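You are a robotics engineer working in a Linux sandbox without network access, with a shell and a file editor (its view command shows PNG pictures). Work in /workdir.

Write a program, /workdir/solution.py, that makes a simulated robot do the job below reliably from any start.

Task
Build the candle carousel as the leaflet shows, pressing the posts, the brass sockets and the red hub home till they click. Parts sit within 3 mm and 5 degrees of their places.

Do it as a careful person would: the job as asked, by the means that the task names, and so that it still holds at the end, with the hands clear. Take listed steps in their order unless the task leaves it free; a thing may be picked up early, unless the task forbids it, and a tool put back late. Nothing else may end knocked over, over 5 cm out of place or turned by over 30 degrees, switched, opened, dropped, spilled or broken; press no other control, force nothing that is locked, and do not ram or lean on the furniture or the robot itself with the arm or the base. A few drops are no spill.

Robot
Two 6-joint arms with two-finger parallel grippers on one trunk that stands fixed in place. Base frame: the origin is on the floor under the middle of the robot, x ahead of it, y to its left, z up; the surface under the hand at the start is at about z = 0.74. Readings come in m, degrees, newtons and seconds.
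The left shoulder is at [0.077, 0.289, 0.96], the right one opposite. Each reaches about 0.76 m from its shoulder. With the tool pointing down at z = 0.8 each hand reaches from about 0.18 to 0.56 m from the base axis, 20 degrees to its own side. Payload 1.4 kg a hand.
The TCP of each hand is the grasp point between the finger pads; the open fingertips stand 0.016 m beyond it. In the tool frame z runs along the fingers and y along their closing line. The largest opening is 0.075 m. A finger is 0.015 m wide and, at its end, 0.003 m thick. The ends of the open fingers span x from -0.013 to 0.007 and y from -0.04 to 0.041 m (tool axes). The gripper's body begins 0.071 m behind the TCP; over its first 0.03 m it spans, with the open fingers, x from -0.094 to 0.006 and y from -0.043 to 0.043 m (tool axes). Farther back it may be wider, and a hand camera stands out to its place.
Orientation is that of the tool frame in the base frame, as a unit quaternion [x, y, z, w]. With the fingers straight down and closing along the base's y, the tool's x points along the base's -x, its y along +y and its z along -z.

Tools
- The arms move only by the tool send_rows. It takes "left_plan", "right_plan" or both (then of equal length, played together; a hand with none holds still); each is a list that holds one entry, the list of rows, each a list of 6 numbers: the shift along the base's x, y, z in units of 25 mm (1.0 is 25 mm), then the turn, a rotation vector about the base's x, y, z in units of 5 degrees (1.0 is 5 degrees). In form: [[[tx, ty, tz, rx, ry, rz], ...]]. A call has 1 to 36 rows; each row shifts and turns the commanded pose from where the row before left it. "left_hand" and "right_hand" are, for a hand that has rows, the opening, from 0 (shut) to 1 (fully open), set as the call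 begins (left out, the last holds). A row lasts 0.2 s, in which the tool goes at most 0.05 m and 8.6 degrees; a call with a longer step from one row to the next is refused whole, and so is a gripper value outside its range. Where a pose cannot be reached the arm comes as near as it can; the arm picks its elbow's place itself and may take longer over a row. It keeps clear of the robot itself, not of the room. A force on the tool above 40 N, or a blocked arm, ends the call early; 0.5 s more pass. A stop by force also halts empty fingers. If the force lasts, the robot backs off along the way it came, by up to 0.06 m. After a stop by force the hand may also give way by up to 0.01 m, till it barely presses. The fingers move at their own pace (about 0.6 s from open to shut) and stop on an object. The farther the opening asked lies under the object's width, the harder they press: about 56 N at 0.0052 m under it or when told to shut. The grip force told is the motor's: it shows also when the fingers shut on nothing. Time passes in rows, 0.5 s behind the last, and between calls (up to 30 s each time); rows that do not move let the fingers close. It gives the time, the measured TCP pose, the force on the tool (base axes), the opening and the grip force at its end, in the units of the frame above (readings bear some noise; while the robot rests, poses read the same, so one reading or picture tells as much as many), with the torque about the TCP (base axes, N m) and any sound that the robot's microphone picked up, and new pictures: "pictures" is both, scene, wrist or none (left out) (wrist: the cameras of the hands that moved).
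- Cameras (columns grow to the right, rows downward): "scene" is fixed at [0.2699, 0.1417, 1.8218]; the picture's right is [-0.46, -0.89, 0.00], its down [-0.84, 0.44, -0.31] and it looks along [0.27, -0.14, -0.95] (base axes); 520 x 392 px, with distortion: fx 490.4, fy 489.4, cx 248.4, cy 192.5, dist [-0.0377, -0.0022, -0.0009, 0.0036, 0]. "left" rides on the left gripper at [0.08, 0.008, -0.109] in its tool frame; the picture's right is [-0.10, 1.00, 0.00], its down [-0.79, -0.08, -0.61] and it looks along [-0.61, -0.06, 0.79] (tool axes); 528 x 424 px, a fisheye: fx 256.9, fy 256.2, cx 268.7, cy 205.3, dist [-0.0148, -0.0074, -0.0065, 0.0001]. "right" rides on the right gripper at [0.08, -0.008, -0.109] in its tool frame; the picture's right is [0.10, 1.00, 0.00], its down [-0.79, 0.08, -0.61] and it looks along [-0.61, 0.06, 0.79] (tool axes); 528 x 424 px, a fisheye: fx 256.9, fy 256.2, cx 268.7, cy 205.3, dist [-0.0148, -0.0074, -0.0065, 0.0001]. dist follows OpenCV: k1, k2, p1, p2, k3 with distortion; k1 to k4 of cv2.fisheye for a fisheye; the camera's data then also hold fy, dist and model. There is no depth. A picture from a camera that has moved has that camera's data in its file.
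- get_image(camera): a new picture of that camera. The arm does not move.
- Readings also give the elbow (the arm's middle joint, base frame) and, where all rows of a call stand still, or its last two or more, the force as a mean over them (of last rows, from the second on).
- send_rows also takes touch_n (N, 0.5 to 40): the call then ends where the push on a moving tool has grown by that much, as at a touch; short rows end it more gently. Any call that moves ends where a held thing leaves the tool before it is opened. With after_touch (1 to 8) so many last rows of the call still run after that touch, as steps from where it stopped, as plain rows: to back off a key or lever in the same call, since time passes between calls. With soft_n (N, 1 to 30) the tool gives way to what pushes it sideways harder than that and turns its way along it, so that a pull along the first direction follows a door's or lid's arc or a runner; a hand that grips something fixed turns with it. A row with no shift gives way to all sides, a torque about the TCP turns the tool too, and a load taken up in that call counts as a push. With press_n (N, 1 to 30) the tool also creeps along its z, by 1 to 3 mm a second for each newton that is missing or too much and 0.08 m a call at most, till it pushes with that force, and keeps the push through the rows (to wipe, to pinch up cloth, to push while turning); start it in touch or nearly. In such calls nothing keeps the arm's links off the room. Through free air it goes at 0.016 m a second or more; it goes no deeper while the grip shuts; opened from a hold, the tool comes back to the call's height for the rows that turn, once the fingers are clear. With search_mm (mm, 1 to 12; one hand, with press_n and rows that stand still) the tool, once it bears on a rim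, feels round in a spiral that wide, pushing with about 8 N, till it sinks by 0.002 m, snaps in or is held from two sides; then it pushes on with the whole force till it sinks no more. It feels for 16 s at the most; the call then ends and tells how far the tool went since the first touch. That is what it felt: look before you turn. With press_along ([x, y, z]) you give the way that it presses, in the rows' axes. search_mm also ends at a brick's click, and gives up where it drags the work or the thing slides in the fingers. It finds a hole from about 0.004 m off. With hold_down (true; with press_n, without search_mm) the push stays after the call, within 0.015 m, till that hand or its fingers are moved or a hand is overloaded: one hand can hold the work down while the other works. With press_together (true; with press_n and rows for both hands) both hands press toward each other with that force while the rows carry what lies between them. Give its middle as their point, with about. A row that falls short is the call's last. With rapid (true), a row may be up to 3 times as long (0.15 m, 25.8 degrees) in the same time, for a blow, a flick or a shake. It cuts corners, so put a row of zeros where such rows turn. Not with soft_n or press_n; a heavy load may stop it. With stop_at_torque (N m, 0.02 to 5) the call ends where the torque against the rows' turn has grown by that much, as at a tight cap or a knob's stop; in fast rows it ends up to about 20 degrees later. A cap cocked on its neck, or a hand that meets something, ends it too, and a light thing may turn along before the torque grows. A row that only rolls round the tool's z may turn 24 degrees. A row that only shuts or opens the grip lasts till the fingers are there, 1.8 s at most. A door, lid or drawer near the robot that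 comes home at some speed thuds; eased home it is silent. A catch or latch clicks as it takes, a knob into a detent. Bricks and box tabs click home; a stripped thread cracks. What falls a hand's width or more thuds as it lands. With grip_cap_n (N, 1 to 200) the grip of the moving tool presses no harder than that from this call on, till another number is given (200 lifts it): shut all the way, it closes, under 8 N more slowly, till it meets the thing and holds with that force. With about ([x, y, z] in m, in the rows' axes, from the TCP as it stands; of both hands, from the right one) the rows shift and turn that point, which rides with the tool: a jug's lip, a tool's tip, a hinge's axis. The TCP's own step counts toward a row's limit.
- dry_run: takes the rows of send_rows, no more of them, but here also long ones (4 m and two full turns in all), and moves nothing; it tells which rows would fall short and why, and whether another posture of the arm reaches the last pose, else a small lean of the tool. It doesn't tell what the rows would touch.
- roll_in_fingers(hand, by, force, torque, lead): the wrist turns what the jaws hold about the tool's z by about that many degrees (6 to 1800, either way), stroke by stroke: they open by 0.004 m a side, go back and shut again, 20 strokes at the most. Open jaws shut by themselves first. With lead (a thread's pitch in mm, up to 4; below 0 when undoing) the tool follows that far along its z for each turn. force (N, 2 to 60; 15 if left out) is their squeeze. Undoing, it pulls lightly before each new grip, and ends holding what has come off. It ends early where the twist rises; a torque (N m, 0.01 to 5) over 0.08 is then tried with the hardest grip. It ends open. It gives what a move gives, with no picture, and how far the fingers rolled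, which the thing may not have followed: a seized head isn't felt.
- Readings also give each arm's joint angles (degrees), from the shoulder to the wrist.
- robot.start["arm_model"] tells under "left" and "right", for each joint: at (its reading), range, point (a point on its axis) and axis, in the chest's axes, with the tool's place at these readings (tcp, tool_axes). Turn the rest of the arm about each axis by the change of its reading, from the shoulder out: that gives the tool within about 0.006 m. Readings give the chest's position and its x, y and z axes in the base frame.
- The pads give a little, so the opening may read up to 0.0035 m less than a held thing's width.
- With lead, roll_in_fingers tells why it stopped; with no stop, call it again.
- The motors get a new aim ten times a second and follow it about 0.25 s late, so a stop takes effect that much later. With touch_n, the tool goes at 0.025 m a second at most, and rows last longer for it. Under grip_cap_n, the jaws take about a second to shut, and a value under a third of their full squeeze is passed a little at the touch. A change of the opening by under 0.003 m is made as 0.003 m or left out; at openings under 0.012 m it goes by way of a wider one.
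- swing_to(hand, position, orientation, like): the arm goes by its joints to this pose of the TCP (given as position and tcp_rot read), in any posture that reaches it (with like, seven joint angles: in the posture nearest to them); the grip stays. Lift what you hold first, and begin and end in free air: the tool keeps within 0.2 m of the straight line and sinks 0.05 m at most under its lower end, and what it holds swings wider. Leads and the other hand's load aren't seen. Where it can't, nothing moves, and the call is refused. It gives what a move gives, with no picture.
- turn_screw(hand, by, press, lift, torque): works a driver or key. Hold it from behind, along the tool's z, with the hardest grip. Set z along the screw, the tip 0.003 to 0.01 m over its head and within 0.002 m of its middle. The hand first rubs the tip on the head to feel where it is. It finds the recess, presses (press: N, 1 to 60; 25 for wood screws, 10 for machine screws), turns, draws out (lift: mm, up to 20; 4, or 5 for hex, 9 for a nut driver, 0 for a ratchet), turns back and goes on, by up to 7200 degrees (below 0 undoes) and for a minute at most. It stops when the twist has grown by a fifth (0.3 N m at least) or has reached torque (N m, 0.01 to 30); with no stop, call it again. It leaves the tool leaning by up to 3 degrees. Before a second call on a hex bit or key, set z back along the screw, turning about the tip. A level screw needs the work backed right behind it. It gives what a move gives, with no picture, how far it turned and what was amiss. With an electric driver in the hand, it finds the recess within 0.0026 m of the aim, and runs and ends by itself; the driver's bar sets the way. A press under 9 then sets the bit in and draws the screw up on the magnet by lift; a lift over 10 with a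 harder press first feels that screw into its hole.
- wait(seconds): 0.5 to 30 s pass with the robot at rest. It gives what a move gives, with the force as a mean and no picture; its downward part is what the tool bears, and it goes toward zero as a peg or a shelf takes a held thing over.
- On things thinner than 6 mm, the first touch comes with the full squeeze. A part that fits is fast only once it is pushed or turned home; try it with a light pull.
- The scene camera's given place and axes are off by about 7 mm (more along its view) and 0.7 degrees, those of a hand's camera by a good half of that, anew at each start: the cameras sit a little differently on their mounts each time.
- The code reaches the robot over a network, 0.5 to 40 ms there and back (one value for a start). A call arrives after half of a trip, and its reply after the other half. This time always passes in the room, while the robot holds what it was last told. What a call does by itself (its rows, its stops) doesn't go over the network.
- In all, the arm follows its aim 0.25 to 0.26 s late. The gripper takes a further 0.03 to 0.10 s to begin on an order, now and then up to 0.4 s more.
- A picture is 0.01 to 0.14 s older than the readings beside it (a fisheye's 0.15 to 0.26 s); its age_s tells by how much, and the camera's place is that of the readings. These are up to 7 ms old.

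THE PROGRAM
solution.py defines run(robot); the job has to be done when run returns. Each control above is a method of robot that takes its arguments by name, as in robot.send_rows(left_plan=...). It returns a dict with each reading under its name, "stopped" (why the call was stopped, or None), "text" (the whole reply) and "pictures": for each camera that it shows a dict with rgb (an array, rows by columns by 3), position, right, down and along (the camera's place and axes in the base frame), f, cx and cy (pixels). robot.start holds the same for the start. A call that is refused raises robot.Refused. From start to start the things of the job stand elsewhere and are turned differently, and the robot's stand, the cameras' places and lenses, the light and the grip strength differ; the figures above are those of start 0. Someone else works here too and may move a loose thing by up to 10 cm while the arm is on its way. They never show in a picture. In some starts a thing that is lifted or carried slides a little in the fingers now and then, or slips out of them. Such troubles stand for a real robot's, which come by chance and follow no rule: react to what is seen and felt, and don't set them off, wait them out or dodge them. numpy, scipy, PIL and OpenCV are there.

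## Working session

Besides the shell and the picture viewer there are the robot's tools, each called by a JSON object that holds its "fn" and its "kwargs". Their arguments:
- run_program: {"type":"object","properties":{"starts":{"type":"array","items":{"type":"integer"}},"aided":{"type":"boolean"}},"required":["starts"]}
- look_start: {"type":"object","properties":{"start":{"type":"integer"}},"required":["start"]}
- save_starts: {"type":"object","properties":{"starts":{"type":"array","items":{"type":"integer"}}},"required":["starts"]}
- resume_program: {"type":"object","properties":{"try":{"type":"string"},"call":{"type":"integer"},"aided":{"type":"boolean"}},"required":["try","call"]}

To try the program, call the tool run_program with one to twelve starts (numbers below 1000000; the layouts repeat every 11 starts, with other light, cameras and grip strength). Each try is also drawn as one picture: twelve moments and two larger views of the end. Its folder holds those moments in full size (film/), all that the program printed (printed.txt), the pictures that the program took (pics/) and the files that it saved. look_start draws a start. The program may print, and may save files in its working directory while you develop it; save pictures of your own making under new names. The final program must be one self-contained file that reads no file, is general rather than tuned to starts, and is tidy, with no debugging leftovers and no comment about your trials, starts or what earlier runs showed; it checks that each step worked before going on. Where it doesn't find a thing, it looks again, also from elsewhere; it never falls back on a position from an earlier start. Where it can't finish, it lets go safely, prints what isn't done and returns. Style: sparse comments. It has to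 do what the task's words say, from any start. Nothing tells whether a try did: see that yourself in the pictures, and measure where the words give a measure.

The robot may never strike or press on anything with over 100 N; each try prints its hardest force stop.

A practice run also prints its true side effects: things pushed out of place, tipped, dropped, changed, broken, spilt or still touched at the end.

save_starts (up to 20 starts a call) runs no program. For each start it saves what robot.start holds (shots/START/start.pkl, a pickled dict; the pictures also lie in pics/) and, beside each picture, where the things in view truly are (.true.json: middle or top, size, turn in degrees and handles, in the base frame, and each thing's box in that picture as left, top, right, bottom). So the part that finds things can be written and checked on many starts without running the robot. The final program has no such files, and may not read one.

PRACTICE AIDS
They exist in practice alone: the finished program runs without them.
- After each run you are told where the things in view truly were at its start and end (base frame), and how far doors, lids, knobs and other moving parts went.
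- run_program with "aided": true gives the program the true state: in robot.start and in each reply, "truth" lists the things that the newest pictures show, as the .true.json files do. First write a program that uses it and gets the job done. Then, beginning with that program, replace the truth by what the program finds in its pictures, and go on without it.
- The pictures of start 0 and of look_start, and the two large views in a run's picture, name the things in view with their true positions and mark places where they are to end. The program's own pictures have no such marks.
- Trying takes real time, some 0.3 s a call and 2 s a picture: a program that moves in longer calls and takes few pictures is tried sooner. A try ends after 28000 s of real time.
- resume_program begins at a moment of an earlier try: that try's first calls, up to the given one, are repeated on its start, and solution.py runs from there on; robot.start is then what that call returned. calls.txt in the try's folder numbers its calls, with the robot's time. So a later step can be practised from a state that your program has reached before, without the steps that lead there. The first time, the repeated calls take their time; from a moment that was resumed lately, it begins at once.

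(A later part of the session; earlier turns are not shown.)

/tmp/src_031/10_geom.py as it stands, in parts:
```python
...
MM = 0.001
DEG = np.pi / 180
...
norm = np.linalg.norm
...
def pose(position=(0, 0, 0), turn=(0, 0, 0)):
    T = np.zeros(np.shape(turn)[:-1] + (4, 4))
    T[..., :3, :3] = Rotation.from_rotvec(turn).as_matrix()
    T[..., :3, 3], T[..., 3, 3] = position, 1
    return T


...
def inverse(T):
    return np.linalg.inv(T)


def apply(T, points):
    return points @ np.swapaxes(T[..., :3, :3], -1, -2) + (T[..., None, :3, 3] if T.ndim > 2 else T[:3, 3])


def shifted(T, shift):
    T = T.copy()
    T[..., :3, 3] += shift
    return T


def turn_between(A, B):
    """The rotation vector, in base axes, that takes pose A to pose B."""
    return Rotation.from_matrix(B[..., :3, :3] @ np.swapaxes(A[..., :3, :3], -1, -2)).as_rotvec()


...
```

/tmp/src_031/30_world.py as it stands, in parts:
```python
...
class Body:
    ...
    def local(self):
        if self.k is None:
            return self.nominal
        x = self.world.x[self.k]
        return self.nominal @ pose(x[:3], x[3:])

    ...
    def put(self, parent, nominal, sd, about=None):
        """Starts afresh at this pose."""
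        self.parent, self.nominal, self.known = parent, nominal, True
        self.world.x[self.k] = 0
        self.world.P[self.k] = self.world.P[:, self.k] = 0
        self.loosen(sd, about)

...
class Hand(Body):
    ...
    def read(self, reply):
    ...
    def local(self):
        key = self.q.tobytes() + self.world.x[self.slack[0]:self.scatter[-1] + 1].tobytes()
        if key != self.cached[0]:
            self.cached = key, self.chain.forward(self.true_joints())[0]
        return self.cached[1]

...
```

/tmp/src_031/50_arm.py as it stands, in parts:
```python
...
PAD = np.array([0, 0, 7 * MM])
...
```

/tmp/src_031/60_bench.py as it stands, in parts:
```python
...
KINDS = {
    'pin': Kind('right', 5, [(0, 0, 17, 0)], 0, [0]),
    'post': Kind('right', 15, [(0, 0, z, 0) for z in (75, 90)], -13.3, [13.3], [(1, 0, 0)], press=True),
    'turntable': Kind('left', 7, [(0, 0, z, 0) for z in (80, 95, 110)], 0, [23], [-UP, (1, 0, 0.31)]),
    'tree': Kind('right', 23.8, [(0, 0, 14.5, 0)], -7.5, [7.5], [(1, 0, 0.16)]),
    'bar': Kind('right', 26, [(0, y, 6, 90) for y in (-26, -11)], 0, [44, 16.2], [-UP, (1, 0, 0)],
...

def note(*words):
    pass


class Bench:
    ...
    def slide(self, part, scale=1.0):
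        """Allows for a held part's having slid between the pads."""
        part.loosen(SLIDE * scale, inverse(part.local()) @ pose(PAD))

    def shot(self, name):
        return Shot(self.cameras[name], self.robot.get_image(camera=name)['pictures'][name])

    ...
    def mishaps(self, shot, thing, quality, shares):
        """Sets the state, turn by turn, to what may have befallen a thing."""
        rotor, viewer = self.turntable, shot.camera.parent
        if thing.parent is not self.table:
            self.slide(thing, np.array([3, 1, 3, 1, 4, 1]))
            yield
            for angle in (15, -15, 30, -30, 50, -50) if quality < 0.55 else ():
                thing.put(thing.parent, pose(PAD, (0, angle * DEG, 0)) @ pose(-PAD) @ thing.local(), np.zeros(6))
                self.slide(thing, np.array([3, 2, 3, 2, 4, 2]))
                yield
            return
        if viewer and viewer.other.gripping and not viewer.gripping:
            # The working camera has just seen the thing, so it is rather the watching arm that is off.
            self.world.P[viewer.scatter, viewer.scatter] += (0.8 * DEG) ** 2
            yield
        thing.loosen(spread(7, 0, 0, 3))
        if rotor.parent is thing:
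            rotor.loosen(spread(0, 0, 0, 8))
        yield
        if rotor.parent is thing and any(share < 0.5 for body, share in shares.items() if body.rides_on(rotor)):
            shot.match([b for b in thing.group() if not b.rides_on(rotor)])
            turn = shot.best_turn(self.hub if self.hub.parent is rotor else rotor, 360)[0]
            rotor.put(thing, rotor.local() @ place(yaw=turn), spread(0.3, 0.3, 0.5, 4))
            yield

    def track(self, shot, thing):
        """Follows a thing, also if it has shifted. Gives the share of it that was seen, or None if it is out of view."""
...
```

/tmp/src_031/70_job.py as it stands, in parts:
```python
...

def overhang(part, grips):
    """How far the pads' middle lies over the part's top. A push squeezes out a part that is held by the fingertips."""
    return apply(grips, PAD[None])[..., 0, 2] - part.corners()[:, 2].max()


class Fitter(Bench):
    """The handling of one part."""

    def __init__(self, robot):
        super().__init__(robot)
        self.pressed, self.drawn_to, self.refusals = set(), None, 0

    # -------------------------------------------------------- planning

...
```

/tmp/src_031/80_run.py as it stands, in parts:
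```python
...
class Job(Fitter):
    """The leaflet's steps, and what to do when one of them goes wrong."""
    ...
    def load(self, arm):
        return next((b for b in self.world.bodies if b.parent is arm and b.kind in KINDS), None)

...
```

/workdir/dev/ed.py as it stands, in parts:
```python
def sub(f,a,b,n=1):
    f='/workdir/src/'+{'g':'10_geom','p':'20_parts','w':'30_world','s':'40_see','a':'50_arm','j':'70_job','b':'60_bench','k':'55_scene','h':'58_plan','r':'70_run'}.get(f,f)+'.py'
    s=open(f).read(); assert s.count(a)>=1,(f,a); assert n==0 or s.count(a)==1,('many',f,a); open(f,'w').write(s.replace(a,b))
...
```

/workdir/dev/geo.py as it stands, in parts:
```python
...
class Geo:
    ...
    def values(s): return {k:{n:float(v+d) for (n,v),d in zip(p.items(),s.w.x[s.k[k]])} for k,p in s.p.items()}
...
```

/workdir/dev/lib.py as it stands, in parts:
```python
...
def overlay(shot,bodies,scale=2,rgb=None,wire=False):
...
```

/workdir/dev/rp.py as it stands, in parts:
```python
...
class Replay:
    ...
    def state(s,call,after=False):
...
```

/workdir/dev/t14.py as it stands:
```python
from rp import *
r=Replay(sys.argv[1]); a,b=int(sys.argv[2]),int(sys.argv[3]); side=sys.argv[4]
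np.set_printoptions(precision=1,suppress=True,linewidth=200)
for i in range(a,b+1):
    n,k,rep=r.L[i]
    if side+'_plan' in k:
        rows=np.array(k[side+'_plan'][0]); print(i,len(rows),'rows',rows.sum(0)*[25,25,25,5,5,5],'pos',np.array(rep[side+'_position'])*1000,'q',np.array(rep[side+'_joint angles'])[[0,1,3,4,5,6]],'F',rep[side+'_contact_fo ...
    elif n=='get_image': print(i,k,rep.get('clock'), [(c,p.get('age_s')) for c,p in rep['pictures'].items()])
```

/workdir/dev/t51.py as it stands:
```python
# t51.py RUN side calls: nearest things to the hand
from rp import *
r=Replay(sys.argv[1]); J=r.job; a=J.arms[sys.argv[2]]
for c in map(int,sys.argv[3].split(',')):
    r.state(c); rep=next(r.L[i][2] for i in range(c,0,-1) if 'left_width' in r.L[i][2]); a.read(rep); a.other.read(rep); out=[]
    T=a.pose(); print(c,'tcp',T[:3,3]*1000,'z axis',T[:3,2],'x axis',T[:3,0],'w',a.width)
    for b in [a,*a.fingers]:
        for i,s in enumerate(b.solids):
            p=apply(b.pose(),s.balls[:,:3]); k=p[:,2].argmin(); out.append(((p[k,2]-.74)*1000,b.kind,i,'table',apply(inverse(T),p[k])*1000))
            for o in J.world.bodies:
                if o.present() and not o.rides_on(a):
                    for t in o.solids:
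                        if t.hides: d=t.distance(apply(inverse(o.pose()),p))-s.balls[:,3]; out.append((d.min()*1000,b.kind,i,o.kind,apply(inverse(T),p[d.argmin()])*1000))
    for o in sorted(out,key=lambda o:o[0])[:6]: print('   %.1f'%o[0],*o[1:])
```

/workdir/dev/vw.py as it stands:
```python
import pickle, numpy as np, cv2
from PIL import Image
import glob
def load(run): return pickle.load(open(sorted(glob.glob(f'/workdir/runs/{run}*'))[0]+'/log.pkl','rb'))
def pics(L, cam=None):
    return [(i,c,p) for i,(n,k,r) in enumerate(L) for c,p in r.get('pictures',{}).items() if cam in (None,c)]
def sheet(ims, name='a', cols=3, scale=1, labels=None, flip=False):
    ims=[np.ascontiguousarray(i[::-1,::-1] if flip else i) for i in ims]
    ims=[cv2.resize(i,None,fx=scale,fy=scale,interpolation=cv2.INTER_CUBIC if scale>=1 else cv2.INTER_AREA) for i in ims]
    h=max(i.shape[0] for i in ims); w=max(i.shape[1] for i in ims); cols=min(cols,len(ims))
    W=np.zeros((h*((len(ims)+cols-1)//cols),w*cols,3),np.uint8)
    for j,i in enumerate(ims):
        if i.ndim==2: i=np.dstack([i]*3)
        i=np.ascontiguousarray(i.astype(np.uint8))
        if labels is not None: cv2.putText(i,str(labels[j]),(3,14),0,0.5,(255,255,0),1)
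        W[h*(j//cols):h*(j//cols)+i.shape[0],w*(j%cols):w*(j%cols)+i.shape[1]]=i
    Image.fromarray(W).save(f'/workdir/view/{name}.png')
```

{"fn": "run_program", "kwargs": {"starts": [73,74,75], "aided": true}}

```text
start 73: the program ran to its end; ended at 4619 s after 1988 calls; force stops 0; side effects: none; picture: runs/032_start73/film.png
truly, at the start (base frame, m): carousel base middle [0.493, -0.041, 0.765], turned -95.0 degrees; turntable middle [0.595, 0.155, 0.825], turned -90.0 degrees; fir tree middle [0.559, -0.237, 0.785], turned -9.0 degrees; small candle middle [0.592, -0.369, 0.782], turned -9.0 degrees; fir tree middle [0.551, -0.287, 0.785], turned -9.0 degrees; small candle middle [0.584, -0.418, 0.782], turned -9.0 degrees; fir tree middle [0.544, -0.336, 0.785], turned -9.0 degrees; small candle middle [0.577, -0.468, 0.782], turned -9.0 degrees; cross bar middle [0.365, -0.303, 0.746], turned -75.0 degrees; vane middle [0.481, 0.386, 0.766], turned -6.0 degrees; vane middle [0.477, 0.341, 0.766], turned -6.0 degrees; vane middle [0.472, 0.297, 0.766], turned -6.0 degrees; vane middle [0.468, 0.252, 0.766], turned -6.0 degrees; vane middle [0.463, 0.207, 0.766], turned -6.0 degrees; vane middle [0.458, 0.162, 0.766], turned -6.0 degrees; turned post middle [0.606, -0.27, 0.828], turned -9.0 degrees
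truly, at the end (base frame, m): carousel base middle [0.465, -0.02, 0.765], turned -90.0 degrees; turntable middle [0.465, -0.02, 0.853], turned -23.0 degrees; fir tree middle [0.451, -0.054, 0.802], turned 33.0 degrees; small candle middle [0.555, -0.019, 0.804], turned 78.0 degrees; fir tree middle [0.443, 0.01, 0.802], turned 170.0 degrees; small candle middle [0.413, 0.054, 0.804], turned 30.0 degrees; fir tree middle [0.502, -0.015, 0.802], turned -96.0 degrees; small candle middle [0.414, -0.093, 0.804], turned 40.0 degrees; cross bar middle [0.465, -0.019, 0.9], turned 90.0 degrees; vane middle [0.511, -0.07, 0.947], turned -48.0 degrees; vane middle [0.531, -0.005, 0.947], turned 12.0 degrees; vane middle [0.486, 0.044, 0.947], turned 72.0 degrees; vane middle [0.42, 0.03, 0.947], turned 132.0 degrees; vane middle [0.328, -0.2, 0.748], turned -94.0 degrees; vane middle [0.4, -0.034, 0.947], turned -168.0 degrees; turned post middle [0.465, -0.098, 0.83], turned 15.0 degrees
FAILED (15,) the left arm fell short: the arm would meet the robot's body
The carousel is built.
cpu 2290 calls 1988

start 74: the program ran to its end; ended at 4065 s after 2012 calls; force stops 4, the hardest at 40 N; side effects: none; picture: runs/032_start74/film.png
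truly, at the start (base frame, m): carousel base middle [0.53, -0.028, 0.765], turned -91.0 degrees; turntable middle [0.554, 0.179, 0.825], turned -92.0 degrees; fir tree middle [0.505, -0.203, 0.785], turned 7.0 degrees; small candle middle [0.571, -0.321, 0.782], turned 7.0 degrees; fir tree middle [0.511, -0.253, 0.785], turned 7.0 degrees; small candle middle [0.577, -0.37, 0.782], turned 7.0 degrees; fir tree middle [0.517, -0.302, 0.785], turned 7.0 degrees; small candle middle [0.583, -0.42, 0.782], turned 7.0 degrees; cross bar middle [0.395, -0.323, 0.746], turned -90.0 degrees; vane middle [0.362, 0.387, 0.766], turned 10.0 degrees; vane middle [0.37, 0.342, 0.766], turned 10.0 degrees; vane middle [0.378, 0.298, 0.766], turned 10.0 degrees; vane middle [0.385, 0.254, 0.766], turned 10.0 degrees; vane middle [0.393, 0.209, 0.766], turned 10.0 degrees; vane middle [0.401, 0.165, 0.766], turned 10.0 degrees; turned post middle [0.56, -0.222, 0.828], turned 7.0 degrees
truly, at the end (base frame, m): carousel base middle [0.466, -0.021, 0.765], turned -99.0 degrees; turntable middle [0.466, -0.021, 0.853], turned -66.0 degrees; fir tree middle [0.432, -0.036, 0.802], turned 1.0 degrees; small candle middle [0.555, -0.035, 0.804], turned 77.0 degrees; fir tree middle [0.47, 0.016, 0.802], turned 53.0 degrees; small candle middle [0.426, 0.06, 0.804], turned 63.0 degrees; fir tree middle [0.496, -0.043, 0.802], turned -130.0 degrees; small candle middle [0.404, -0.086, 0.804], turned 42.0 degrees; cross bar middle [0.466, -0.021, 0.9], turned -99.0 degrees; vane middle [0.513, -0.069, 0.947], turned -45.0 degrees; vane middle [0.531, -0.004, 0.947], turned 15.0 degrees; vane middle [0.484, 0.044, 0.947], turned 75.0 degrees; vane middle [0.419, 0.027, 0.947],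 turned 135.0 degrees; vane middle [0.418, 0.233, 0.752], turned -11.0 degrees; vane middle [0.401, -0.038, 0.947], turned -165.0 degrees; turned post middle [0.454, -0.098, 0.83], turned 26.0 degrees
FAILED (15,) the vane cannot be found
The carousel is built.
cpu 1610 calls 2012

start 75: the program ran to its end; ended at 3878 s after 1603 calls; force stops 0; side effects: none; picture: runs/032_start75/film.png
truly, at the start (base frame, m): carousel base middle [0.529, -0.039, 0.765], turned -96.0 degrees; turntable middle [0.543, 0.188, 0.825], turned -84.0 degrees; fir tree middle [0.541, -0.223, 0.785], turned 8.0 degrees; small candle middle [0.611, -0.339, 0.782], turned 8.0 degrees; fir tree middle [0.548, -0.272, 0.785], turned 8.0 degrees; small candle middle [0.618, -0.388, 0.782], turned 8.0 degrees; fir tree middle [0.556, -0.322, 0.785], turned 8.0 degrees; small candle middle [0.625, -0.438, 0.782], turned 8.0 degrees; cross bar middle [0.426, -0.305, 0.746], turned -106.0 degrees; vane middle [0.423, 0.361, 0.766], turned -28.0 degrees; vane middle [0.403, 0.321, 0.766], turned -28.0 degrees; vane middle [0.382, 0.281, 0.766], turned -28.0 degrees; vane middle [0.361, 0.241, 0.766], turned -28.0 degrees; vane middle [0.34, 0.201, 0.766], turned -28.0 degrees; vane middle [0.319, 0.161, 0.766], turned -28.0 degrees; turned post middle [0.596, -0.24, 0.828], turned 8.0 degrees
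truly, at the end (base frame, m): carousel base middle [0.468, -0.017, 0.765], turned -96.0 degrees; turntable middle [0.467, -0.017, 0.853], turned 55.0 degrees; fir tree middle [0.708, 0.22, 0.751], turned -178.0 degrees; small candle middle [0.557, -0.027, 0.804], turned 81.0 degrees; fir tree middle [0.434, -0.032, 0.802], turned 106.0 degrees; small candle middle [0.424, 0.062, 0.804], turned 52.0 degrees; fir tree middle [0.471, 0.02, 0.802], turned -41.0 degrees; small candle middle [0.409, -0.084, 0.804], turned 35.0 degrees; cross bar middle [0.467, -0.017, 0.89], turned 85.0 degrees; vane middle [0.515, -0.064, 0.947], turned -44.0 degrees; vane middle [0.532, 0.001, 0.947], turned 16.0 degrees; vane middle [0.484, 0.048, 0.947], turned 76.0 degrees; vane middle [0.419, 0.03, 0.947], turned 136.0 degrees; vane middle [0.45, -0.083, 0.946], turned -104.0 degrees; vane middle [0.402, -0.036, 0.946], turned -164.0 degrees; turned post middle [0.46, -0.094, 0.83], turned 29.0 degrees
FAILED (0,) the post lies where it cannot be gripped
The carousel is built.
cpu 1841 calls 1603
```

```bash
cd /workdir/dev; for s in 73 74 75; do echo == $s; grep -E "INJECT|TROUBLE|FAILED|discovered|turn over|STEP| plan " ../runs/032_start$s/notes.txt | awk '/STEP/{st=$0; pl=0; next} / plan /{if(!on)next} /INJECT/{on=1} /STEP/{on=0} {if(st!=""){ if($2=="plan"){on=0; next}; print st; st=""}; print}' | grep -v "injected drop" | cut -c1-125; done
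```

```text
== 73
13 STEP 0 post cpu 18 wall 40
54 INJECT post [596.3 -319.8 784.6] 0.0143
209 TROUBLE the post does not go in fit_part insert pass_gate
227 discovered True 7.58 table [459.5 -319.1 747.4] [-0.56 0.83 -0.02]
235 discovered True 11.1 table [460.1 -319.8 748.6] [-0.55 0.84 -0.01]
235 plan post 26 4 20.7
453 STEP 4 tree cpu 239 wall 932
493 INJECT tree [349.4 -37.1 1013.6] 0
503 discovered False 0 table [349.4 -37.1 1013.6] [0.01 -0.01 1.00]
506 discovered True 3.73 table [296.6 -49.8 756.2] [-0.94 0.28 -0.18]
513 discovered True 6.5 table [297.1 -48.1 754.3] [-0.95 0.28 -0.16]
513 plan tree 14 -75.8 -7.69
513 plan tree 8 7.19 3.37
513 plan tree 14 -75.8 10.8
513 plan tree 8 6.15 3.37
513 plan tree 14 -75.8 9.8
513 turn over right 9.38 1 4 0
540 discovered True 3.17 table [443.9 -197.9 751.6] [-0.06 -0.98 -0.18]
548 discovered True 7.51 table [443.0 -197.9 752.9] [-0.07 -0.98 -0.16]
548 plan tree 29 4 6.37
662 STEP 6 bar cpu 453 wall 1502
691 INJECT bar [450.7 -176.8 974.8] 0
701 discovered True 11.7 table [443.4 -188.3 739.0] [0.00 -0.06 1.00]
707 discovered True 12.4 table [443.8 -187.7 738.7] [-0.00 -0.06 1.00]
707 plan bar 1 4.89 17.7
726 TROUBLE stopped in row 6 (right hand): the held thing left the tool; the commanded pose is now the measured one follow _s
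736 discovered True 9.93 table [442.7 -189.8 739.0] [0.00 -0.03 1.00]
742 discovered True 13.7 table [442.5 -189.2 738.1] [-0.01 -0.10 1.00]
742 plan bar 1 3.18 17.7
839 STEP 8 socket cpu 642 wall 1965
863 TROUBLE stopped in row 7 (right hand): the held thing left the tool; the commanded pose is now the measured one follow _s
873 discovered True 2.24 table [477.7 -295.2 754.5] [-0.28 0.93 -0.24]
879 discovered True 2.94 table [472.9 -284.9 746.4] [0.48 -0.49 0.73]
903 INJECT socket [388.9 -163.1 857.1] 0
913 discovered True 0.329 table [534.2 -23.6 775.2] [0.18 0.06 0.98]
922 discovered False 0 table [534.2 -23.6 775.2] [0.18 0.06 0.98]
926 discovered True 1.41 table [505.5 -240.2 748.6] [0.65 -0.40 0.65]
933 discovered True 4.13 table [505.7 -239.5 747.8] [0.66 -0.38 0.65]
933 plan socket 24 4 10.8
1083 STEP 11 candle cpu 913 wall 2671
1106 INJECT candle [362.2 32.3 938.9] 0
1116 discovered True 2.86 table [388.4 12.4 765.0] [0.03 -0.05 1.00]
1123 discovered True 8.64 table [389.1 11.3 766.6] [0.02 -0.00 1.00]
1123 plan candle 18 20.7 20.7
1211 STEP 13 hub cpu 1020 wall 2986
1238 INJECT hub [432.5 15.5 1018.4] 0
1248 discovered True 2.63 table [336.2 3.4 775.2] [0.53 0.09 -0.84]
1254 discovered True 10.9 table [332.6 5.4 777.9] [0.67 -0.09 -0.74]
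1254 plan hub 0 -1e+03 16.6
1254 turn over left 6.52 19 4 0.00735
1286 discovered True 8.21 table [315.2 64.5 770.4] [0.52 0.85 -0.01]
1293 discovered False 0 table [315.2 64.5 770.4] [0.52 0.85 -0.01]
1297 discovered True 3.12 table [309.5 68.8 769.5] [0.51 0.86 -0.01]
1303 discovered True 11.1 table [309.9 68.1 769.1] [0.51 0.86 -0.00]
1303 plan hub 24 4 20.8
1383 STEP 15 vane cpu 1365 wall 3720
1424 INJECT vane [432.7 149.3 899.9] 0
1434 discovered True 4.8 table [467.1 157.9 755.0] [-0.08 0.65 0.76]
1441 discovered True 11.2 table [466.5 156.8 755.0] [-0.09 0.64 0.76]
1441 plan vane 60 4 8.97
1459 TROUBLE the vane was not gripped fetch take grasp
1468 discovered True 6.97 table [491.8 126.9 754.1] [-0.17 0.62 0.77]
1475 discovered True 11.4 table [492.4 126.6 753.7] [-0.17 0.61 0.77]
1475 plan vane 60 4 8.97
1489 TROUBLE the vane is not where it was take grasp look
1498 discovered True 5.09 table [498.8 122.2 742.9] [-0.57 0.81 0.10]
1505 discovered True 10 table [498.3 121.6 743.5] [-0.57 0.81 0.09]
1505 plan vane 42 -9.29 -1e+03
1505 plan vane 4 12.5 8.9
1505 plan vane 14 -4.84 13.9
1505 plan vane 4 12.8 8.9
1505 plan vane 14 -4.84 14
1505 turn over left 5.88 5 4 0
1531 TROUBLE the left arm fell short: the arm would meet the robot's body follow _sd send
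1547 discovered True 5.28 table [346.1 -161.0 755.5] [0.48 -0.49 0.73]
1552 discovered True 6.88 table [346.6 -160.5 756.6] [0.46 -0.48 0.75]
1552 plan vane 162 -35.8 0.304
1552 plan vane 4 12.5 8.88
1552 plan vane 162 -35.8 -0.587
1552 plan vane 4 12.8 8.88
1552 plan vane 162 -35.8 -0.471
1552 turn over left 4.96 5 4 0
1561 TROUBLE the vane is not where it was take grasp look
1570 discovered True 5.93 table [356.2 -163.2 745.5] [0.81 -0.58 0.06]
1575 discovered True 3.66 table [356.1 -163.3 746.1] [0.81 -0.58 0.06]
1575 plan vane 45 -1e+03 -1e+03
1575 plan vane 4 12.5 8.89
1575 plan vane 0 -1e+03 14.1
1575 plan vane 4 12.8 8.89
1575 plan vane 0 -1e+03 14.2
1575 turn over left 5.42 5 4 0
1599 TROUBLE the left arm fell short: the arm would meet the robot's body follow _sd send
1616 discovered True 7.55 table [350.3 -161.5 756.4] [0.46 -0.47 0.75]
1622 discovered True 7.13 table [350.9 -161.8 756.1] [0.45 -0.49 0.75]
1622 plan vane 177 -49.4 -2.02
1622 plan vane 4 12.5 8.89
1622 plan vane 177 -49.4 -14.5
1622 plan vane 4 12.8 8.89
1622 plan vane 177 -49.4 -16.1
1622 turn over left 4.25 5 4 0
1631 TROUBLE the vane is not where it was take grasp look
1640 discovered True 8.9 table [360.0 -165.0 746.7] [0.81 -0.59 0.06]
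1645 discovered True 6.98 table [360.0 -164.8 746.0] [0.80 -0.59 0.07]
1645 plan vane 45 -1e+03 -1e+03
1645 plan vane 4 12.5 8.9
1645 plan vane 0 -1e+03 14.1
1645 plan vane 4 12.8 8.9
1645 plan vane 0 -1e+03 14.2
1645 turn over left 5.25 5 4 0
1669 TROUBLE the left arm fell short: the arm would meet the robot's body follow _sd send
1686 discovered True 7.26 table [347.6 -159.2 756.7] [0.48 -0.46 0.75]
1692 discovered True 7.44 table [347.9 -158.5 755.7] [0.47 -0.46 0.75]
1692 plan vane 147 -28.3 2.61
1692 plan vane 4 12.5 8.9
1692 plan vane 147 -28.3 9.2
1692 plan vane 4 12.8 8.9
1692 plan vane 147 -28.3 9.59
1692 turn over left 9 5 4 0
1704 TROUBLE the vane is not where it was take grasp look
1713 discovered True 7.59 table [358.3 -162.8 746.7] [0.84 -0.54 0.09]
1718 discovered True 6.33 table [357.5 -162.0 746.0] [0.84 -0.54 0.06]
1718 plan vane 45 -1e+03 -1e+03
1718 plan vane 4 12.5 8.92
1718 plan vane 0 -1e+03 14.1
1718 plan vane 4 12.8 8.92
1718 plan vane 0 -1e+03 14.2
1718 turn over left 5.86 5 4 0.000817
1748 TROUBLE the left arm fell short: the arm would meet the robot's body follow _sd send
1748 FAILED [15] the left arm fell short: the arm would meet the robot's body
== 74
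13 STEP 0 post cpu 19 wall 45
52 INJECT post [565.2 -272.0 794.3] 0.0148
296 TROUBLE the post does not go in fit_part insert pass_gate
469 STEP 4 tree cpu 129 wall 785
509 INJECT tree [455.2 -187.7 895.6] 0
519 discovered True 0.207 table [407.9 -213.4 749.3] [-0.99 -0.05 -0.14]
526 discovered True 6.1 table [408.0 -210.8 753.5] [-0.98 -0.09 -0.16]
526 plan tree 0 -1e+03 -15.3
526 plan tree 8 7.17 2.76
526 plan tree 0 -1e+03 6.81
526 plan tree 8 6.51 2.76
526 plan tree 0 -1e+03 6.2
526 turn over right 3.93 6 4 0.00327
559 discovered True 6.29 table [338.4 -172.3 750.8] [-0.85 0.50 -0.16]
566 discovered True 7.31 table [339.0 -171.7 753.0] [-0.85 0.50 -0.16]
566 plan tree 31 4 4.49
662 STEP 6 bar cpu 300 wall 1275
684 INJECT bar [391.6 -271.4 952.5] 0
694 discovered True 8.19 table [381.5 -280.3 738.6] [0.05 -0.01 1.00]
701 discovered True 11 table [382.0 -281.0 737.9] [-0.08 0.01 1.00]
701 plan bar 0 2.92 17.4
797 STEP 8 socket cpu 402 wall 1607
825 INJECT socket [378.3 -134.1 892.8] 0
835 discovered False 0 table [378.3 -134.0 892.8] [0.01 -0.00 1.00]
839 discovered True 2.19 table [414.9 -152.8 744.9] [0.68 0.23 0.69]
846 discovered True 2.61 table [414.3 -153.4 747.0] [0.69 0.25 0.68]
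846 plan socket 28 4 10.2
986 STEP 11 candle cpu 553 wall 2064
1025 INJECT candle [427.2 59.8 771.3] 0.0125
1094 STEP 13 hub cpu 596 wall 2266
1111 INJECT hub [618.9 293.1 765.6] 0
1123 discovered True 5.55 table [623.1 292.6 738.2] [-0.00 0.00 1.00]
1129 discovered True 15.4 table [624.2 294.0 738.4] [-0.00 -0.00 1.00]
1129 plan hub 1 7.7 20.8
1220 STEP 15 vane cpu 688 wall 2554
1258 INJECT vane [312.0 187.4 959.8] 0
1268 discovered True 1.19 table [423.1 62.7 771.4] [0.02 1.00 0.05]
1275 discovered False 0 table [423.1 62.7 771.4] [0.02 1.00 0.05]
1278 discovered True 1.03 table [407.5 -114.1 750.7] [-0.85 -0.51 0.15]
1286 discovered False 0 table [407.5 -114.1 750.7] [-0.85 -0.51 0.15]
1291 discovered True 0.196 table [538.4 55.2 769.5] [-0.14 -0.36 0.92]
1297 discovered False 0 table [538.4 55.2 769.5] [-0.14 -0.36 0.92]
1301 discovered False 0 table [538.4 55.2 769.5] [-0.14 -0.36 0.92]
1305 discovered True 0.644 table [565.7 43.5 779.1] [0.25 0.56 -0.79]
1313 discovered False 0 table [565.7 43.5 779.1] [0.25 0.56 -0.79]
1317 discovered True 0.546 table [383.0 435.8 749.4] [0.03 0.34 0.94]
1323 discovered False 0 table [383.0 435.8 749.5] [0.03 0.34 0.94]
1326 discovered True 2.14 table [647.2 424.7 773.9] [0.48 0.20 -0.85]
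1332 discovered False 0 table [647.2 424.7 773.9] [0.48 0.20 -0.85]
1336 discovered False 0 table [647.2 424.6 774.0] [0.48 0.20 -0.85]
1336 TROUBLE the vane cannot be found _fp fit_part seek
1336 FAILED [15] the vane cannot be found
1336 STEP 16 vane cpu 1308 wall 3560
1369 TROUBLE the vane was not gripped fetch take grasp
1402 TROUBLE the vane was not gripped fetch take grasp
1423 TROUBLE the left arm fell short: the arm would meet the robot's body nudge _sd send
1471 TROUBLE the vane sticks in the rack fetch take draw_vane
1537 STEP 17 vane cpu 1377 wall 3906
1544 TROUBLE the base is not where it was present spin look
1594 TROUBLE the base is not where it was insert look look
1595 TROUBLE stopped in row 1 (left hand): the force on the tool passed its limit at 40 N (the readings are from after the st
1606 TROUBLE the base is not where it was insert look look
1613 TROUBLE the base is not where it was insert look look
1614 TROUBLE stopped in row 1 (left hand): the force on the tool passed its limit at 40 N (the readings are from after the st
1622 TROUBLE the base is not where it was insert look look
1630 TROUBLE the base is not where it was insert look look
1638 TROUBLE the base is not where it was insert look look
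1673 STEP 18 vane cpu 1490 wall 4294
1710 TROUBLE stopped in row 9 (left hand): the force on the tool passed its limit at 40 N (the readings are from after the st
1718 TROUBLE the base is not where it was insert look look
1726 TROUBLE the base is not where it was insert look look
1734 TROUBLE the base is not where it was insert look look
1740 TROUBLE stopped in row 3 (left hand): the force on the tool passed its limit at 40 N (the readings are from after the st
== 75
13 STEP 0 post cpu 17 wall 43
55 INJECT post [535.7 -282.4 972.2] 0
65 discovered True 0.881 table [541.6 -348.8 769.3] [-0.15 0.99 -0.00]
72 discovered False 0 table [541.6 -348.8 769.4] [-0.15 0.99 -0.00]
75 discovered True 3.97 tray [598.9 -280.7 763.5] [-0.04 0.00 1.00]
81 discovered False 0 table [598.9 -280.7 763.8] [-0.04 0.01 1.00]
86 discovered True 3.12 tray [598.2 -276.8 766.3] [-0.09 0.01 1.00]
92 discovered True 1.42 table [651.1 -384.9 729.6] [-0.30 0.95 0.13]
92 plan post 77 -25.1 20.7
92 plan post 14 19.7 20.7
92 plan post 77 -25.1 20.8
92 TROUBLE the post lies where it cannot be gripped fit_part fetch turn_over
97 plan post 77 -25 20.7
97 plan post 14 19.7 20.7
97 plan post 77 -25 20.8
97 TROUBLE the post lies where it cannot be gripped fit_part fetch turn_over
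102 plan post 77 -25 20.7
102 plan post 14 19.7 20.7
102 plan post 77 -25 20.8
102 TROUBLE the post lies where it cannot be gripped fit_part fetch turn_over
107 plan post 77 -25 20.7
107 plan post 14 19.7 20.7
107 plan post 77 -25 20.8
107 TROUBLE the post lies where it cannot be gripped fit_part fetch turn_over
112 plan post 77 -25 20.7
112 plan post 14 19.7 20.7
112 plan post 77 -25 20.8
112 TROUBLE the post lies where it cannot be gripped fit_part fetch turn_over
117 plan post 77 -25 20.7
117 plan post 14 19.7 20.7
117 plan post 77 -25 20.8
117 TROUBLE the post lies where it cannot be gripped fit_part fetch turn_over
122 plan post 77 -25 20.7
122 plan post 14 19.7 20.7
122 plan post 77 -25 20.8
122 TROUBLE the post lies where it cannot be gripped fit_part fetch turn_over
127 plan post 77 -25 20.7
127 plan post 14 19.8 20.7
127 plan post 77 -25 20.8
127 TROUBLE the post lies where it cannot be gripped fit_part fetch turn_over
132 plan post 77 -25 20.7
132 plan post 14 19.8 20.7
132 plan post 77 -25 20.8
132 TROUBLE the post lies where it cannot be gripped fit_part fetch turn_over
132 FAILED [0] the post lies where it cannot be gripped
257 STEP 4 tree cpu 294 wall 718
294 INJECT tree [445.4 -168.8 895.3] 0
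304 discovered True 4.25 table [506.4 -199.2 773.5] [0.97 -0.16 -0.18]
310 discovered True 9.38 table [505.7 -198.7 775.3] [0.97 -0.16 -0.17]
310 plan tree 0 -1e+03 -13.7
310 plan tree 6 6.78 2.35
310 plan tree 0 -1e+03 6.83
310 plan tree 6 6.03 2.35
310 plan tree 0 -1e+03 6.12
310 turn over right 11.8 6 4 0
338 discovered True 5.65 table [321.0 -169.5 752.2] [0.81 -0.56 -0.17]
344 discovered True 7.7 table [321.0 -168.9 753.5] [0.81 -0.56 -0.17]
344 plan tree 31 4 4.79
439 STEP 6 bar cpu 455 wall 1190
462 INJECT bar [468.5 -12.9 979.1] 0
472 discovered True 12.1 table [527.2 11.0 771.3] [0.18 0.03 0.98]
479 discovered True 12 table [527.7 11.0 771.8] [0.20 0.08 0.98]
479 plan bar 9 -15 18
479 turn over right 0.147 12 4 0
500 TROUBLE the bar is not where it was turn_over take look
519 discovered True 8.79 table [385.1 -416.9 740.7] [-0.04 -0.03 1.00]
526 discovered True 13.4 table [385.8 -415.7 740.2] [-0.04 -0.03 1.00]
526 plan bar 0 6.75 14
662 STEP 8 socket cpu 719 wall 1872
686 INJECT socket [483.2 -118.2 968.4] 0
696 discovered True 1.89 table [492.7 -173.0 750.6] [-0.01 0.04 1.00]
702 discovered True 8.43 table [492.4 -173.2 748.3] [-0.01 0.00 1.00]
702 plan socket 5 18.9 9.02
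845 STEP 11 candle cpu 904 wall 2403
872 INJECT candle [392.6 35.4 1006.4] 0
882 discovered True 4.61 table [414.0 26.9 764.5] [0.01 -0.02 1.00]
888 discovered True 7.84 table [413.8 25.7 764.5] [0.02 0.01 1.00]
888 plan candle 14 9.85 19.2
893 TROUBLE the right arm fell short: the arm would meet the other arm follow _sd send
900 plan candle 14 11 19.2
990 STEP 13 hub cpu 1118 wall 2889
1012 INJECT hub [461.3 -8.5 953.0] 0
1023 discovered True 12.1 turntable [462.9 -9.3 922.1] [-0.01 0.00 1.00]
1029 discovered True 16.9 turntable [463.0 -9.7 922.2] [-0.01 -0.00 1.00]
1029 plan hub 2 20.8 20.7
1116 STEP 15 vane cpu 1257 wall 3296
1186 INJECT vane [288.9 230.1 794.3] 0
1197 discovered True 2.43 table [365.0 178.9 748.0] [-0.73 -0.49 0.47]
1207 discovered True 10.3 table [298.7 238.0 774.6] [0.70 0.47 0.53]
1207 plan vane 57 4 8.53
1235 discovered True 7.85 table [512.9 166.7 753.6] [-0.28 0.58 0.76]
1242 discovered True 10.1 table [513.6 167.9 754.1] [-0.30 0.60 0.74]
1242 plan vane 60 4 9.6
1250 TROUBLE the vane is not where it was take grasp look
1259 discovered True 7.88 table [517.7 163.8 742.4] [-0.71 0.70 0.09]
1266 discovered True 12 table [517.5 164.7 743.7] [-0.71 0.70 0.08]
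1266 plan vane 42 -8.5 -1e+03
1266 plan vane 12 -2.06 -1.46
1266 plan vane 14 -4.13 13.9
1266 plan vane 0 10.6 -1e+03
1266 turn over left 6.02 6 4 0
1296 discovered True 8.98 table [524.4 266.0 753.3] [0.66 -0.19 0.72]
1302 discovered True 13 table [525.0 266.6 752.9] [0.62 -0.21 0.75]
1302 plan vane 58 4 8.54
```

```bash
cd /workdir/dev; export OMP_NUM_THREADS=1; cat > t55.py <<'E'
# real slides: change of the in-hand estimate while held
from lib import *
for d in sorted(glob.glob('/workdir/runs/02[2-7]_*')+glob.glob('/workdir/runs/031_*')+[g for a in sys.argv[1:] for g in glob.glob('/workdir/runs/'+a+'*')]):
    try: S=pickle.load(open(d+'/state.pkl','rb')); L=pickle.load(open(d+'/log.pkl','rb'))
    except Exception as e: continue
    if not S: continue
    class R: start=L[0][2]
    if 'J' not in globals(): J=Job(R)
    W=J.world; hands=[i for i,b in enumerate(W.bodies) if b.kind=='hand']; nb=len(W.bodies); out=[]; tr={}
    if len(S[0][5])!=nb: print(d[-11:],'other format'); continue
    off=len(S[0][3])-len(W.x)
    for st in S:
        if len(st)<10: continue
        for i in st[2]:
            b=W.bodies[i]; p,nom,kn=st[5][i]
            if p in hands and b.kind in KINDS and W.bodies[st[1]].parent is W.bodies[p]:
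                x=st[9][b.k+off]; tr.setdefault(i,{})[st[0]]=nom@pose(x[:3],x[3:]), st[3][b.k+off], nom
    for i,t in tr.items():
        cs=sorted(t); prev=t[cs[0]][2]
        for a,c in zip([cs[0]]+cs,cs):
            if c-a>25: prev=t[c][2]
            T=t[c][0]; g0,g1=apply(inverse(prev),PAD),apply(inverse(T),PAD); ang=norm(turn_between(prev,T))/DEG
            if norm(g1-g0)>3.2*MM or ang>7: out.append('%d:%s %s %.0f°'%(c,W.bodies[i].kind[:4],np.round((g1-g0)*1000).astype(int),ang))
            prev=T
    N=open(d+'/notes.txt').read()
    print(d[-11:],'left:',re.findall(r'(\d+) TROUBLE.*left the tool',N),' | '.join(out[:9]))
E
python3 t55.py 2>&1 | cut -c1-260
```

```text
/022_start4 other format
023_start31 other format
023_start32 other format
023_start33 other format
023_start34 other format
023_start35 other format
023_start36 other format
023_start37 other format
023_start38 other format
023_start39 other format
023_start40 other format
023_start41 other format
025_start42 left: [] 97:post [ 3  0 -4] 1° | 99:post [-5  0  4] 1° | 123:turn [-1 -1 23] 9° | 130:turn [0 0 7] 1° | 573:cand [-3  1  1] 0°
025_start43 left: [] 597:cand [3 0 1] 1° | 660:cand [-4  0  1] 1°
025_start44 left: ['477'] 92:post [ 4  0 -5] 1° | 99:post [-4  0  5] 1°
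025_start45 left: ['453'] 103:post [ 3  0 -2] 0° | 112:post [-3 -1  2] 0° | 119:post [8 1 5] 64° | 712:cand [-3  1  2] 1°
025_start46 left: ['378'] 82:post [ 4  0 -5] 1° | 363:sock [-1  0  8] 5°
025_start47 left: [] 
027_start48 left: [] 
027_start49 left: [] 282:tree [-6  6  2] 3° | 287:tree [ 10 -10   3] 41° | 289:tree [-4  4 -5] 7° | 490:cand [1 0 4] 0° | 493:cand [ 1  0 -4] 2° | 497:cand [-6  0  2] 2° | 541:cand [-4  1  1] 1°
027_start50 left: [] 250:tree [ 7 -7 -5] 4° | 256:tree [-7  7  3] 54°
027_start51 left: [] 89:post [6 1 7] 57° | 91:post [-6 -1 -9] 60° | 95:post [0 0 1] 12° | 507:cand [-2  0  3] 3° | 564:cand [-3  0  1] 1°
027_start52 left: ['383'] 453:sock [-12   2  -3] 39° | 462:sock [-3  0  9] 36°
027_start53 left: [] 91:post [ 4  0 -5] 1° | 99:post [-7  0  6] 0° | 579:cand [-3  1  1] 0° | 748:vane [-2  0  1] 9°
031_start64 left: [] 90:post [-3  0  2] 1° | 258:tree [2 0 0] 8° | 260:tree [-3  0  0] 8° | 543:cand [-3  1  1] 0°
031_start65 left: [] 82:post [ 4  1 -5] 1° | 86:post [-4 -1  2] 1° | 248:tree [4 1 1] 6° | 250:tree [-4 -1 -1] 6° | 304:tree [3 0 0] 6°
031_start66 left: [] 105:post [-4  0  0] 2° | 243:tree [8 0 1] 17° | 245:tree [-9  0 -2] 16° | 249:tree [-6  0 -3] 48° | 288:tree [ 5 -8 -3] 4° | 293:tree [-6  9  1] 54° | 623:cand [-3  1  2] 0°
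031_start67 left: [] 103:post [ 2  1 -3] 4° | 110:post [1 0 2] 9° | 264:tree [-3 -1 -1] 1° | 587:cand [-3  0  1] 0° | 636:cand [-4  1  2] 1°
031_start68 left: [] 276:tree [ 5 -1  1] 6° | 278:tree [-4  1  0] 6° | 610:cand [-3  1  1] 0°
031_start69 left: [] 50:post [ 2  3 -5] 2° | 93:post [ 2  1 -4] 2° | 99:post [-4 -1  4] 5° | 498:cand [-5 -1  1] 2°
031_start70 left: [] 59:post [ 3  0 -3] 0° | 92:post [ 3  0 -3] 1° | 94:post [-4 -1  3] 8° | 98:post [-1  0 -3] 1° | 105:post [0 0 4] 7° | 176:tree [-5  0 -1] 36° | 178:tree [4 0 0] 35° | 230:tree [-9  0  2] 42° | 232:tree [ 8  0 -1] 37°
031_start71 left: [] 52:post [ 2  0 -2] 8° | 57:post [-1  0  2] 9° | 87:post [ 2  0 -3] 1° | 541:cand [-3  1  1] 1° | 579:cand [-3  1  1] 0°
031_start72 left: [] 59:post [ 2  3 -3] 0° | 61:post [-3 -3  4] 0° | 594:cand [-3  1  1] 0°
```

```bash
cd /workdir/dev; export OMP_NUM_THREADS=1; awk '$1>=48 && $1<=110' ../runs/032_start73/notes.txt | grep -v "REPLY None\|route" | cut -c1-110 | grep -v "fit .* \(base\|tray\|rack\|turn\|hub\|bar\|vane\)" | head -48; awk '$1>=46 && $1<=90' ../runs/032_start74/notes.txt | grep -v "REPLY None\|route" | cut -c1-110 | grep -v "fit .* \(base\|tray\|rack\|turn\|hub\|bar\|vane\)" | head -28
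```

```text
48 grip miss [-0.37 0.20 0.34 0.31 -0.00 0.45]
50 width 0.0136
54 INJECT post [596.3 -319.8 784.6] 0.0143
54 TROUBLE injected drop glide follow _sd
59 withdraw [26.1 -27.3 59.0]
60 aim [20.7] -0.829
60 outlook left 2.84 60
61 withdraw [2.3 3.3 -0.0]
65   fit right post:0.37/80 s2.1
65   fit right post:0.36/86 s2.1
65   fit right post:0.34/86 s1.9
65   fit right post:0.37/53 s1.7
65   fit right post:0.36/80 s2.4
65   fit right post:0.36/63 s1.2
65   fit right post:0.34/73 s3.5
65   fit right post:0.24/67 s1.0
67 shifted base 0.525 0.622
67   fit right post:0.36/72 s1.3
67   fit right post:0.42/67 s1.5
67   fit right post:0.38/70 s2.1
67   fit right post:0.41/54 s1.1
67   fit right post:0.38/75 s1.9
67   fit right post:0.42/56 s1.6
67   fit right post:0.41/68 s2.7
67   fit right post:0.27/54 s2.3
68   fit left post:0.60/32 s5.0
68   fit left post:0.66/32 s1.0
68 hover [-5.5 -2.1 -11.0 -0.0 0.3 1.1] 2.67
71   fit right post:0.43/63 s2.5
71   fit right post:0.43/58 s0.9
71   fit right post:0.46/57 s2.1
71   fit right post:0.46/51 s1.3
71   fit right post:0.38/78 s2.6
71   fit right post:0.42/49 s1.3
71   fit right post:0.48/66 s3.1
71   fit right post:0.26/56 s2.3
71 hover [-7.3 -3.8 -11.4 -0.5 1.4 0.1] 4.39
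74   fit right post:0.43/62 s0.9
74   fit right post:0.40/60 s0.9
74   fit right post:0.43/60 s1.9
74   fit right post:0.41/58 s1.3
74   fit right post:0.39/75 s2.9
74   fit right post:0.37/52 s1.2
74   fit right post:0.44/63 s2.7
74   fit right post:0.27/71 s1.9
75   fit left post:0.64/31 s2.2
75 hover [-5.4 -2.4 -11.7 -0.2 0.7 -0.1] 2.3
78   fit right post:0.46/60 s2.3
46 grip miss [0.01 -0.41 0.13 0.22 -0.07 0.16]
48 width 0.0137
52 INJECT post [565.2 -272.0 794.3] 0.0148
52 TROUBLE injected drop glide follow _sd
57 withdraw [25.2 -3.3 15.9]
58 aim [20.8] -0.585
58 outlook left 2.8 50
59 withdraw [-12.7 -13.5 46.4]
63   fit right post:0.56/77 s3.1
63   fit right post:0.57/76 s1.7
65   fit right post:0.56/78 s1.0
65   fit right post:0.59/84 s1.6
67   fit right post:0.51/75 s2.2
67   fit right post:0.59/88 s1.6
67 shifted post 0.508 0.592
67   fit right post:0.57/97 s2.4
67   fit right post:0.57/89 s2.3
67   fit right post:0.60/88 s2.6
67   fit right post:0.51/106 s3.6
67   fit right post:0.43/88 s2.8
67   fit right post:0.41/75 s3.9
68   fit left post:0.59/63 s2.7
68   fit left post:0.57/76 s2.0
68 hover [-13.4 -12.3 -31.7 0.6 -1.3 -0.2] 8.73
71   fit right post:0.52/83 s2.2
71   fit right post:0.57/80 s1.5
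71   fit right post:0.57/91 s2.3
71   fit right post:0.57/95 s2.1
```

```bash
cd /workdir/dev; export OMP_NUM_THREADS=1; python3 - <<'E'
from ed import *
sub('b',"""            for angle in (15, -15, 30, -30, 50, -50) if quality < 0.55 else ():
                thing.put(thing.parent, pose(PAD, (0, angle * DEG, 0)) @ pose(-PAD) @ thing.local(), np.zeros(6))
                self.slide(thing, np.array([3, 2, 3, 2, 4, 2]))
                yield
            return
""","""            held, down = thing.local(), -thing.parent.pose()[2, :3]
            sunk = [shifted(held, down * depth * MM) for depth in (8, 16, 24, 32, 42, -8)]
            swung = [pose(PAD, (0, angle * DEG, 0)) @ pose(-PAD) @ held for angle in (15, -15, 30, -30, 50, -50)]
            for T in [T for T in sunk if overhang(thing, inverse(T)) < 8 * MM] + swung * (quality < 0.55):
                thing.put(thing.parent, T, np.zeros(6))
                self.slide(thing, np.array([3, 2, 3, 2, 4, 2]))
                yield
            return
""")
s=open('/workdir/src/70_job.py').read(); i=s.index('def overhang'); j=s.index('class Fitter'); f=s[i:j]
open('/workdir/src/70_job.py','w').write(s[:i]+s[j:])
sub('b',"def note(*words):",f+"def note(*words):")
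E
sed -i 's/swung \* (quality < 0.55)/(swung if quality < 0.55 else [])/' ../src/60_bench.py
cat > t56.py <<'E'
# re-track held part: t56.py RUN:calls ...
from v2 import *
ims=[];lab=[]
for spec in sys.argv[1:]:
    run,cs=spec.split(':'); r=Replay(run); J=r.job
    for c in map(int,cs.split(',')):
        r.state(c); sh=r.shot(c); part=next(b for b in J.world.bodies if b.parent in J.arms.values() and b.kind in KINDS); T=part.local()
        J.shares={}; q=J.track(sh,part); print(run,c,part.kind,'%.2f'%(q or 0),(apply(inverse(part.local()),PAD)-apply(inverse(T),PAD))*1000,turn_between(T,part.local())/DEG)
        ims.append(overlay(sh,[part],1)); lab.append(f'{c}')
sheet(ims,cols=3,flip=True,labels=lab)
E
python3 t56.py 032_start73:65,71 032_start74:63,67; awk '$1>=1441 && $1<=1492' ../runs/032_start73/notes.txt | grep -v "REPLY None\|route\|guess\|outlook" | cut -c1-110 | grep -v "fit .* \(base\|tray\|rack\|turn\|hub\|bar\)"
```

```text
032_start73 65 post 0.54 [-0.75 -0.11 24.4 ] [ 0.21  0.75 -0.48]
032_start73 71 post 0.60 [-2.98 -0.69 23.07] [-0.33  2.93  0.33]
032_start74 63 post 0.75 [ 2.41  3.25 25.71] [ 0.51  1.41 -0.29]
032_start74 67 post 0.77 [-1.44 -2.56 32.87] [-0.71 10.13  0.7 ]
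1441 discovered True 11.2 table [466.5 156.8 755.0] [-0.09 0.64 0.76]
1441 present [-120.0 180.0 120.0 60.0 -0.0]
1441 plan vane 60 4 8.97
1441 withdraw [0.7 3.9 -0.0]
1444 withdraw [-0.0 0.0 4.0]
1448   fit left vane:0.87/88 s1.2
1450   fit left vane:0.83/84 s1.3
1452   fit left vane:0.40/70 s1.6
1452   fit left vane:0.44/71 s0.7
1455 grip miss [0.43 0.19 0.17 -0.03 0.05 -0.45]
1457 width 0
1459 TROUBLE the vane was not gripped fetch take grasp
1463 shifted base 0.703 0.763
1464 withdraw [-0.0 0.0 30.0]
1468 discovered True 6.97 table [491.8 126.9 754.1] [-0.17 0.62 0.77]
1475 discovered True 11.4 table [492.4 126.6 753.7] [-0.17 0.61 0.77]
1475 present [-120.8 179.2 119.2 59.2 -0.8]
1475 plan vane 60 4 8.97
1480   fit left vane:0.87/90 s1.8
1482   fit left vane:0.85/85 s1.2
1489   fit left vane:0.25/68 s1.7
1489   fit left vane:0.40/74 s1.7
1489 TROUBLE the vane is not where it was take grasp look
```

```bash
cd /workdir/dev; export OMP_NUM_THREADS=1; cat v1.py | head; python3 t51.py 032_start73 left 1450,1452; python3 t14.py 032_start73 1448 1453 left | cut -c1-170; python3 v1.py 032_start73 1448,1450,1452,1482,1489,1561 0.9
```

```text
from rp import *
r=Replay(sys.argv[1]); calls=[int(c) for c in sys.argv[2].split(',')]; sc=float(sys.argv[3]) if len(sys.argv)>3 else 1.5
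sheet([r.fitted(c,sc) for c in calls],cols=int(sys.argv[4]) if len(sys.argv)>4 else 2,flip=True,labels=calls)
1450 tcp [481.07 173.87 788.08] z axis [ 0.66 -0.27 -0.7 ] x axis [-0.64 -0.68 -0.34] w 0.0259
   5.5 finger 0 vane [ 7.   15.95 16.  ]
   12.8 finger 0 vane [-0.5  15.95 16.  ]
   20.0 finger 1 vane [ 7.   19.45 -3.  ]
   22.3 finger 0 vane [ 7.   15.95 16.  ]
   23.0 finger 0 vane [  7.   -12.95  16.  ]
   23.7 finger 0 vane [  7.   -12.95  16.  ]
1452 tcp [483.88 170.97 770.5 ] z axis [ 0.67 -0.29 -0.68] x axis [-0.64 -0.68 -0.35] w 0.0259
   1.3 finger 0 vane [-8.   12.95 16.  ]
   1.3 finger 0 vane [-8.   12.95 16.  ]
   4.0 finger 1 vane [ 7.   12.95 -3.  ]
   6.9 finger 0 table [ 7.   15.95 16.  ]
   10.3 finger 0 vane [ -0.5  -12.95  16.  ]
   13.7 finger 1 vane [-11.    12.95  -3.  ]
1448 {'camera': 'left'} None [('left', 0.241)]
1449 5 rows [ 20.2 -20.2 -15.2  -0.6  -2.1   1.4] pos [487.  168.2 785. ] q [ 10.2  32.4 128.9 -26.3  82.9  50.9] F [-4.1, 1.8, 2.3] t 3205.4 
1450 {'camera': 'left'} None [('left', 0.236)]
1451 6 rows [ -9.4  -0.1 -24.4  -1.    1.2  -2. ] pos [490.4 166.9 767.6] q [  9.9  36.8 128.9 -32.1  81.8  51. ] F [-2.4, 0.1, 1.9] t 3207.6 
1452 {'camera': 'left'} None [('left', 0.235)]
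1453 5 rows [ 1.9  3.7  6.3  0.7 -0.4  1.1] pos [482.1 170.5 759.6] q [  9.8  37.  129.7 -31.1  82.5  51.1] F [0.5, -0.9, -0.2] t 3209.6 
```

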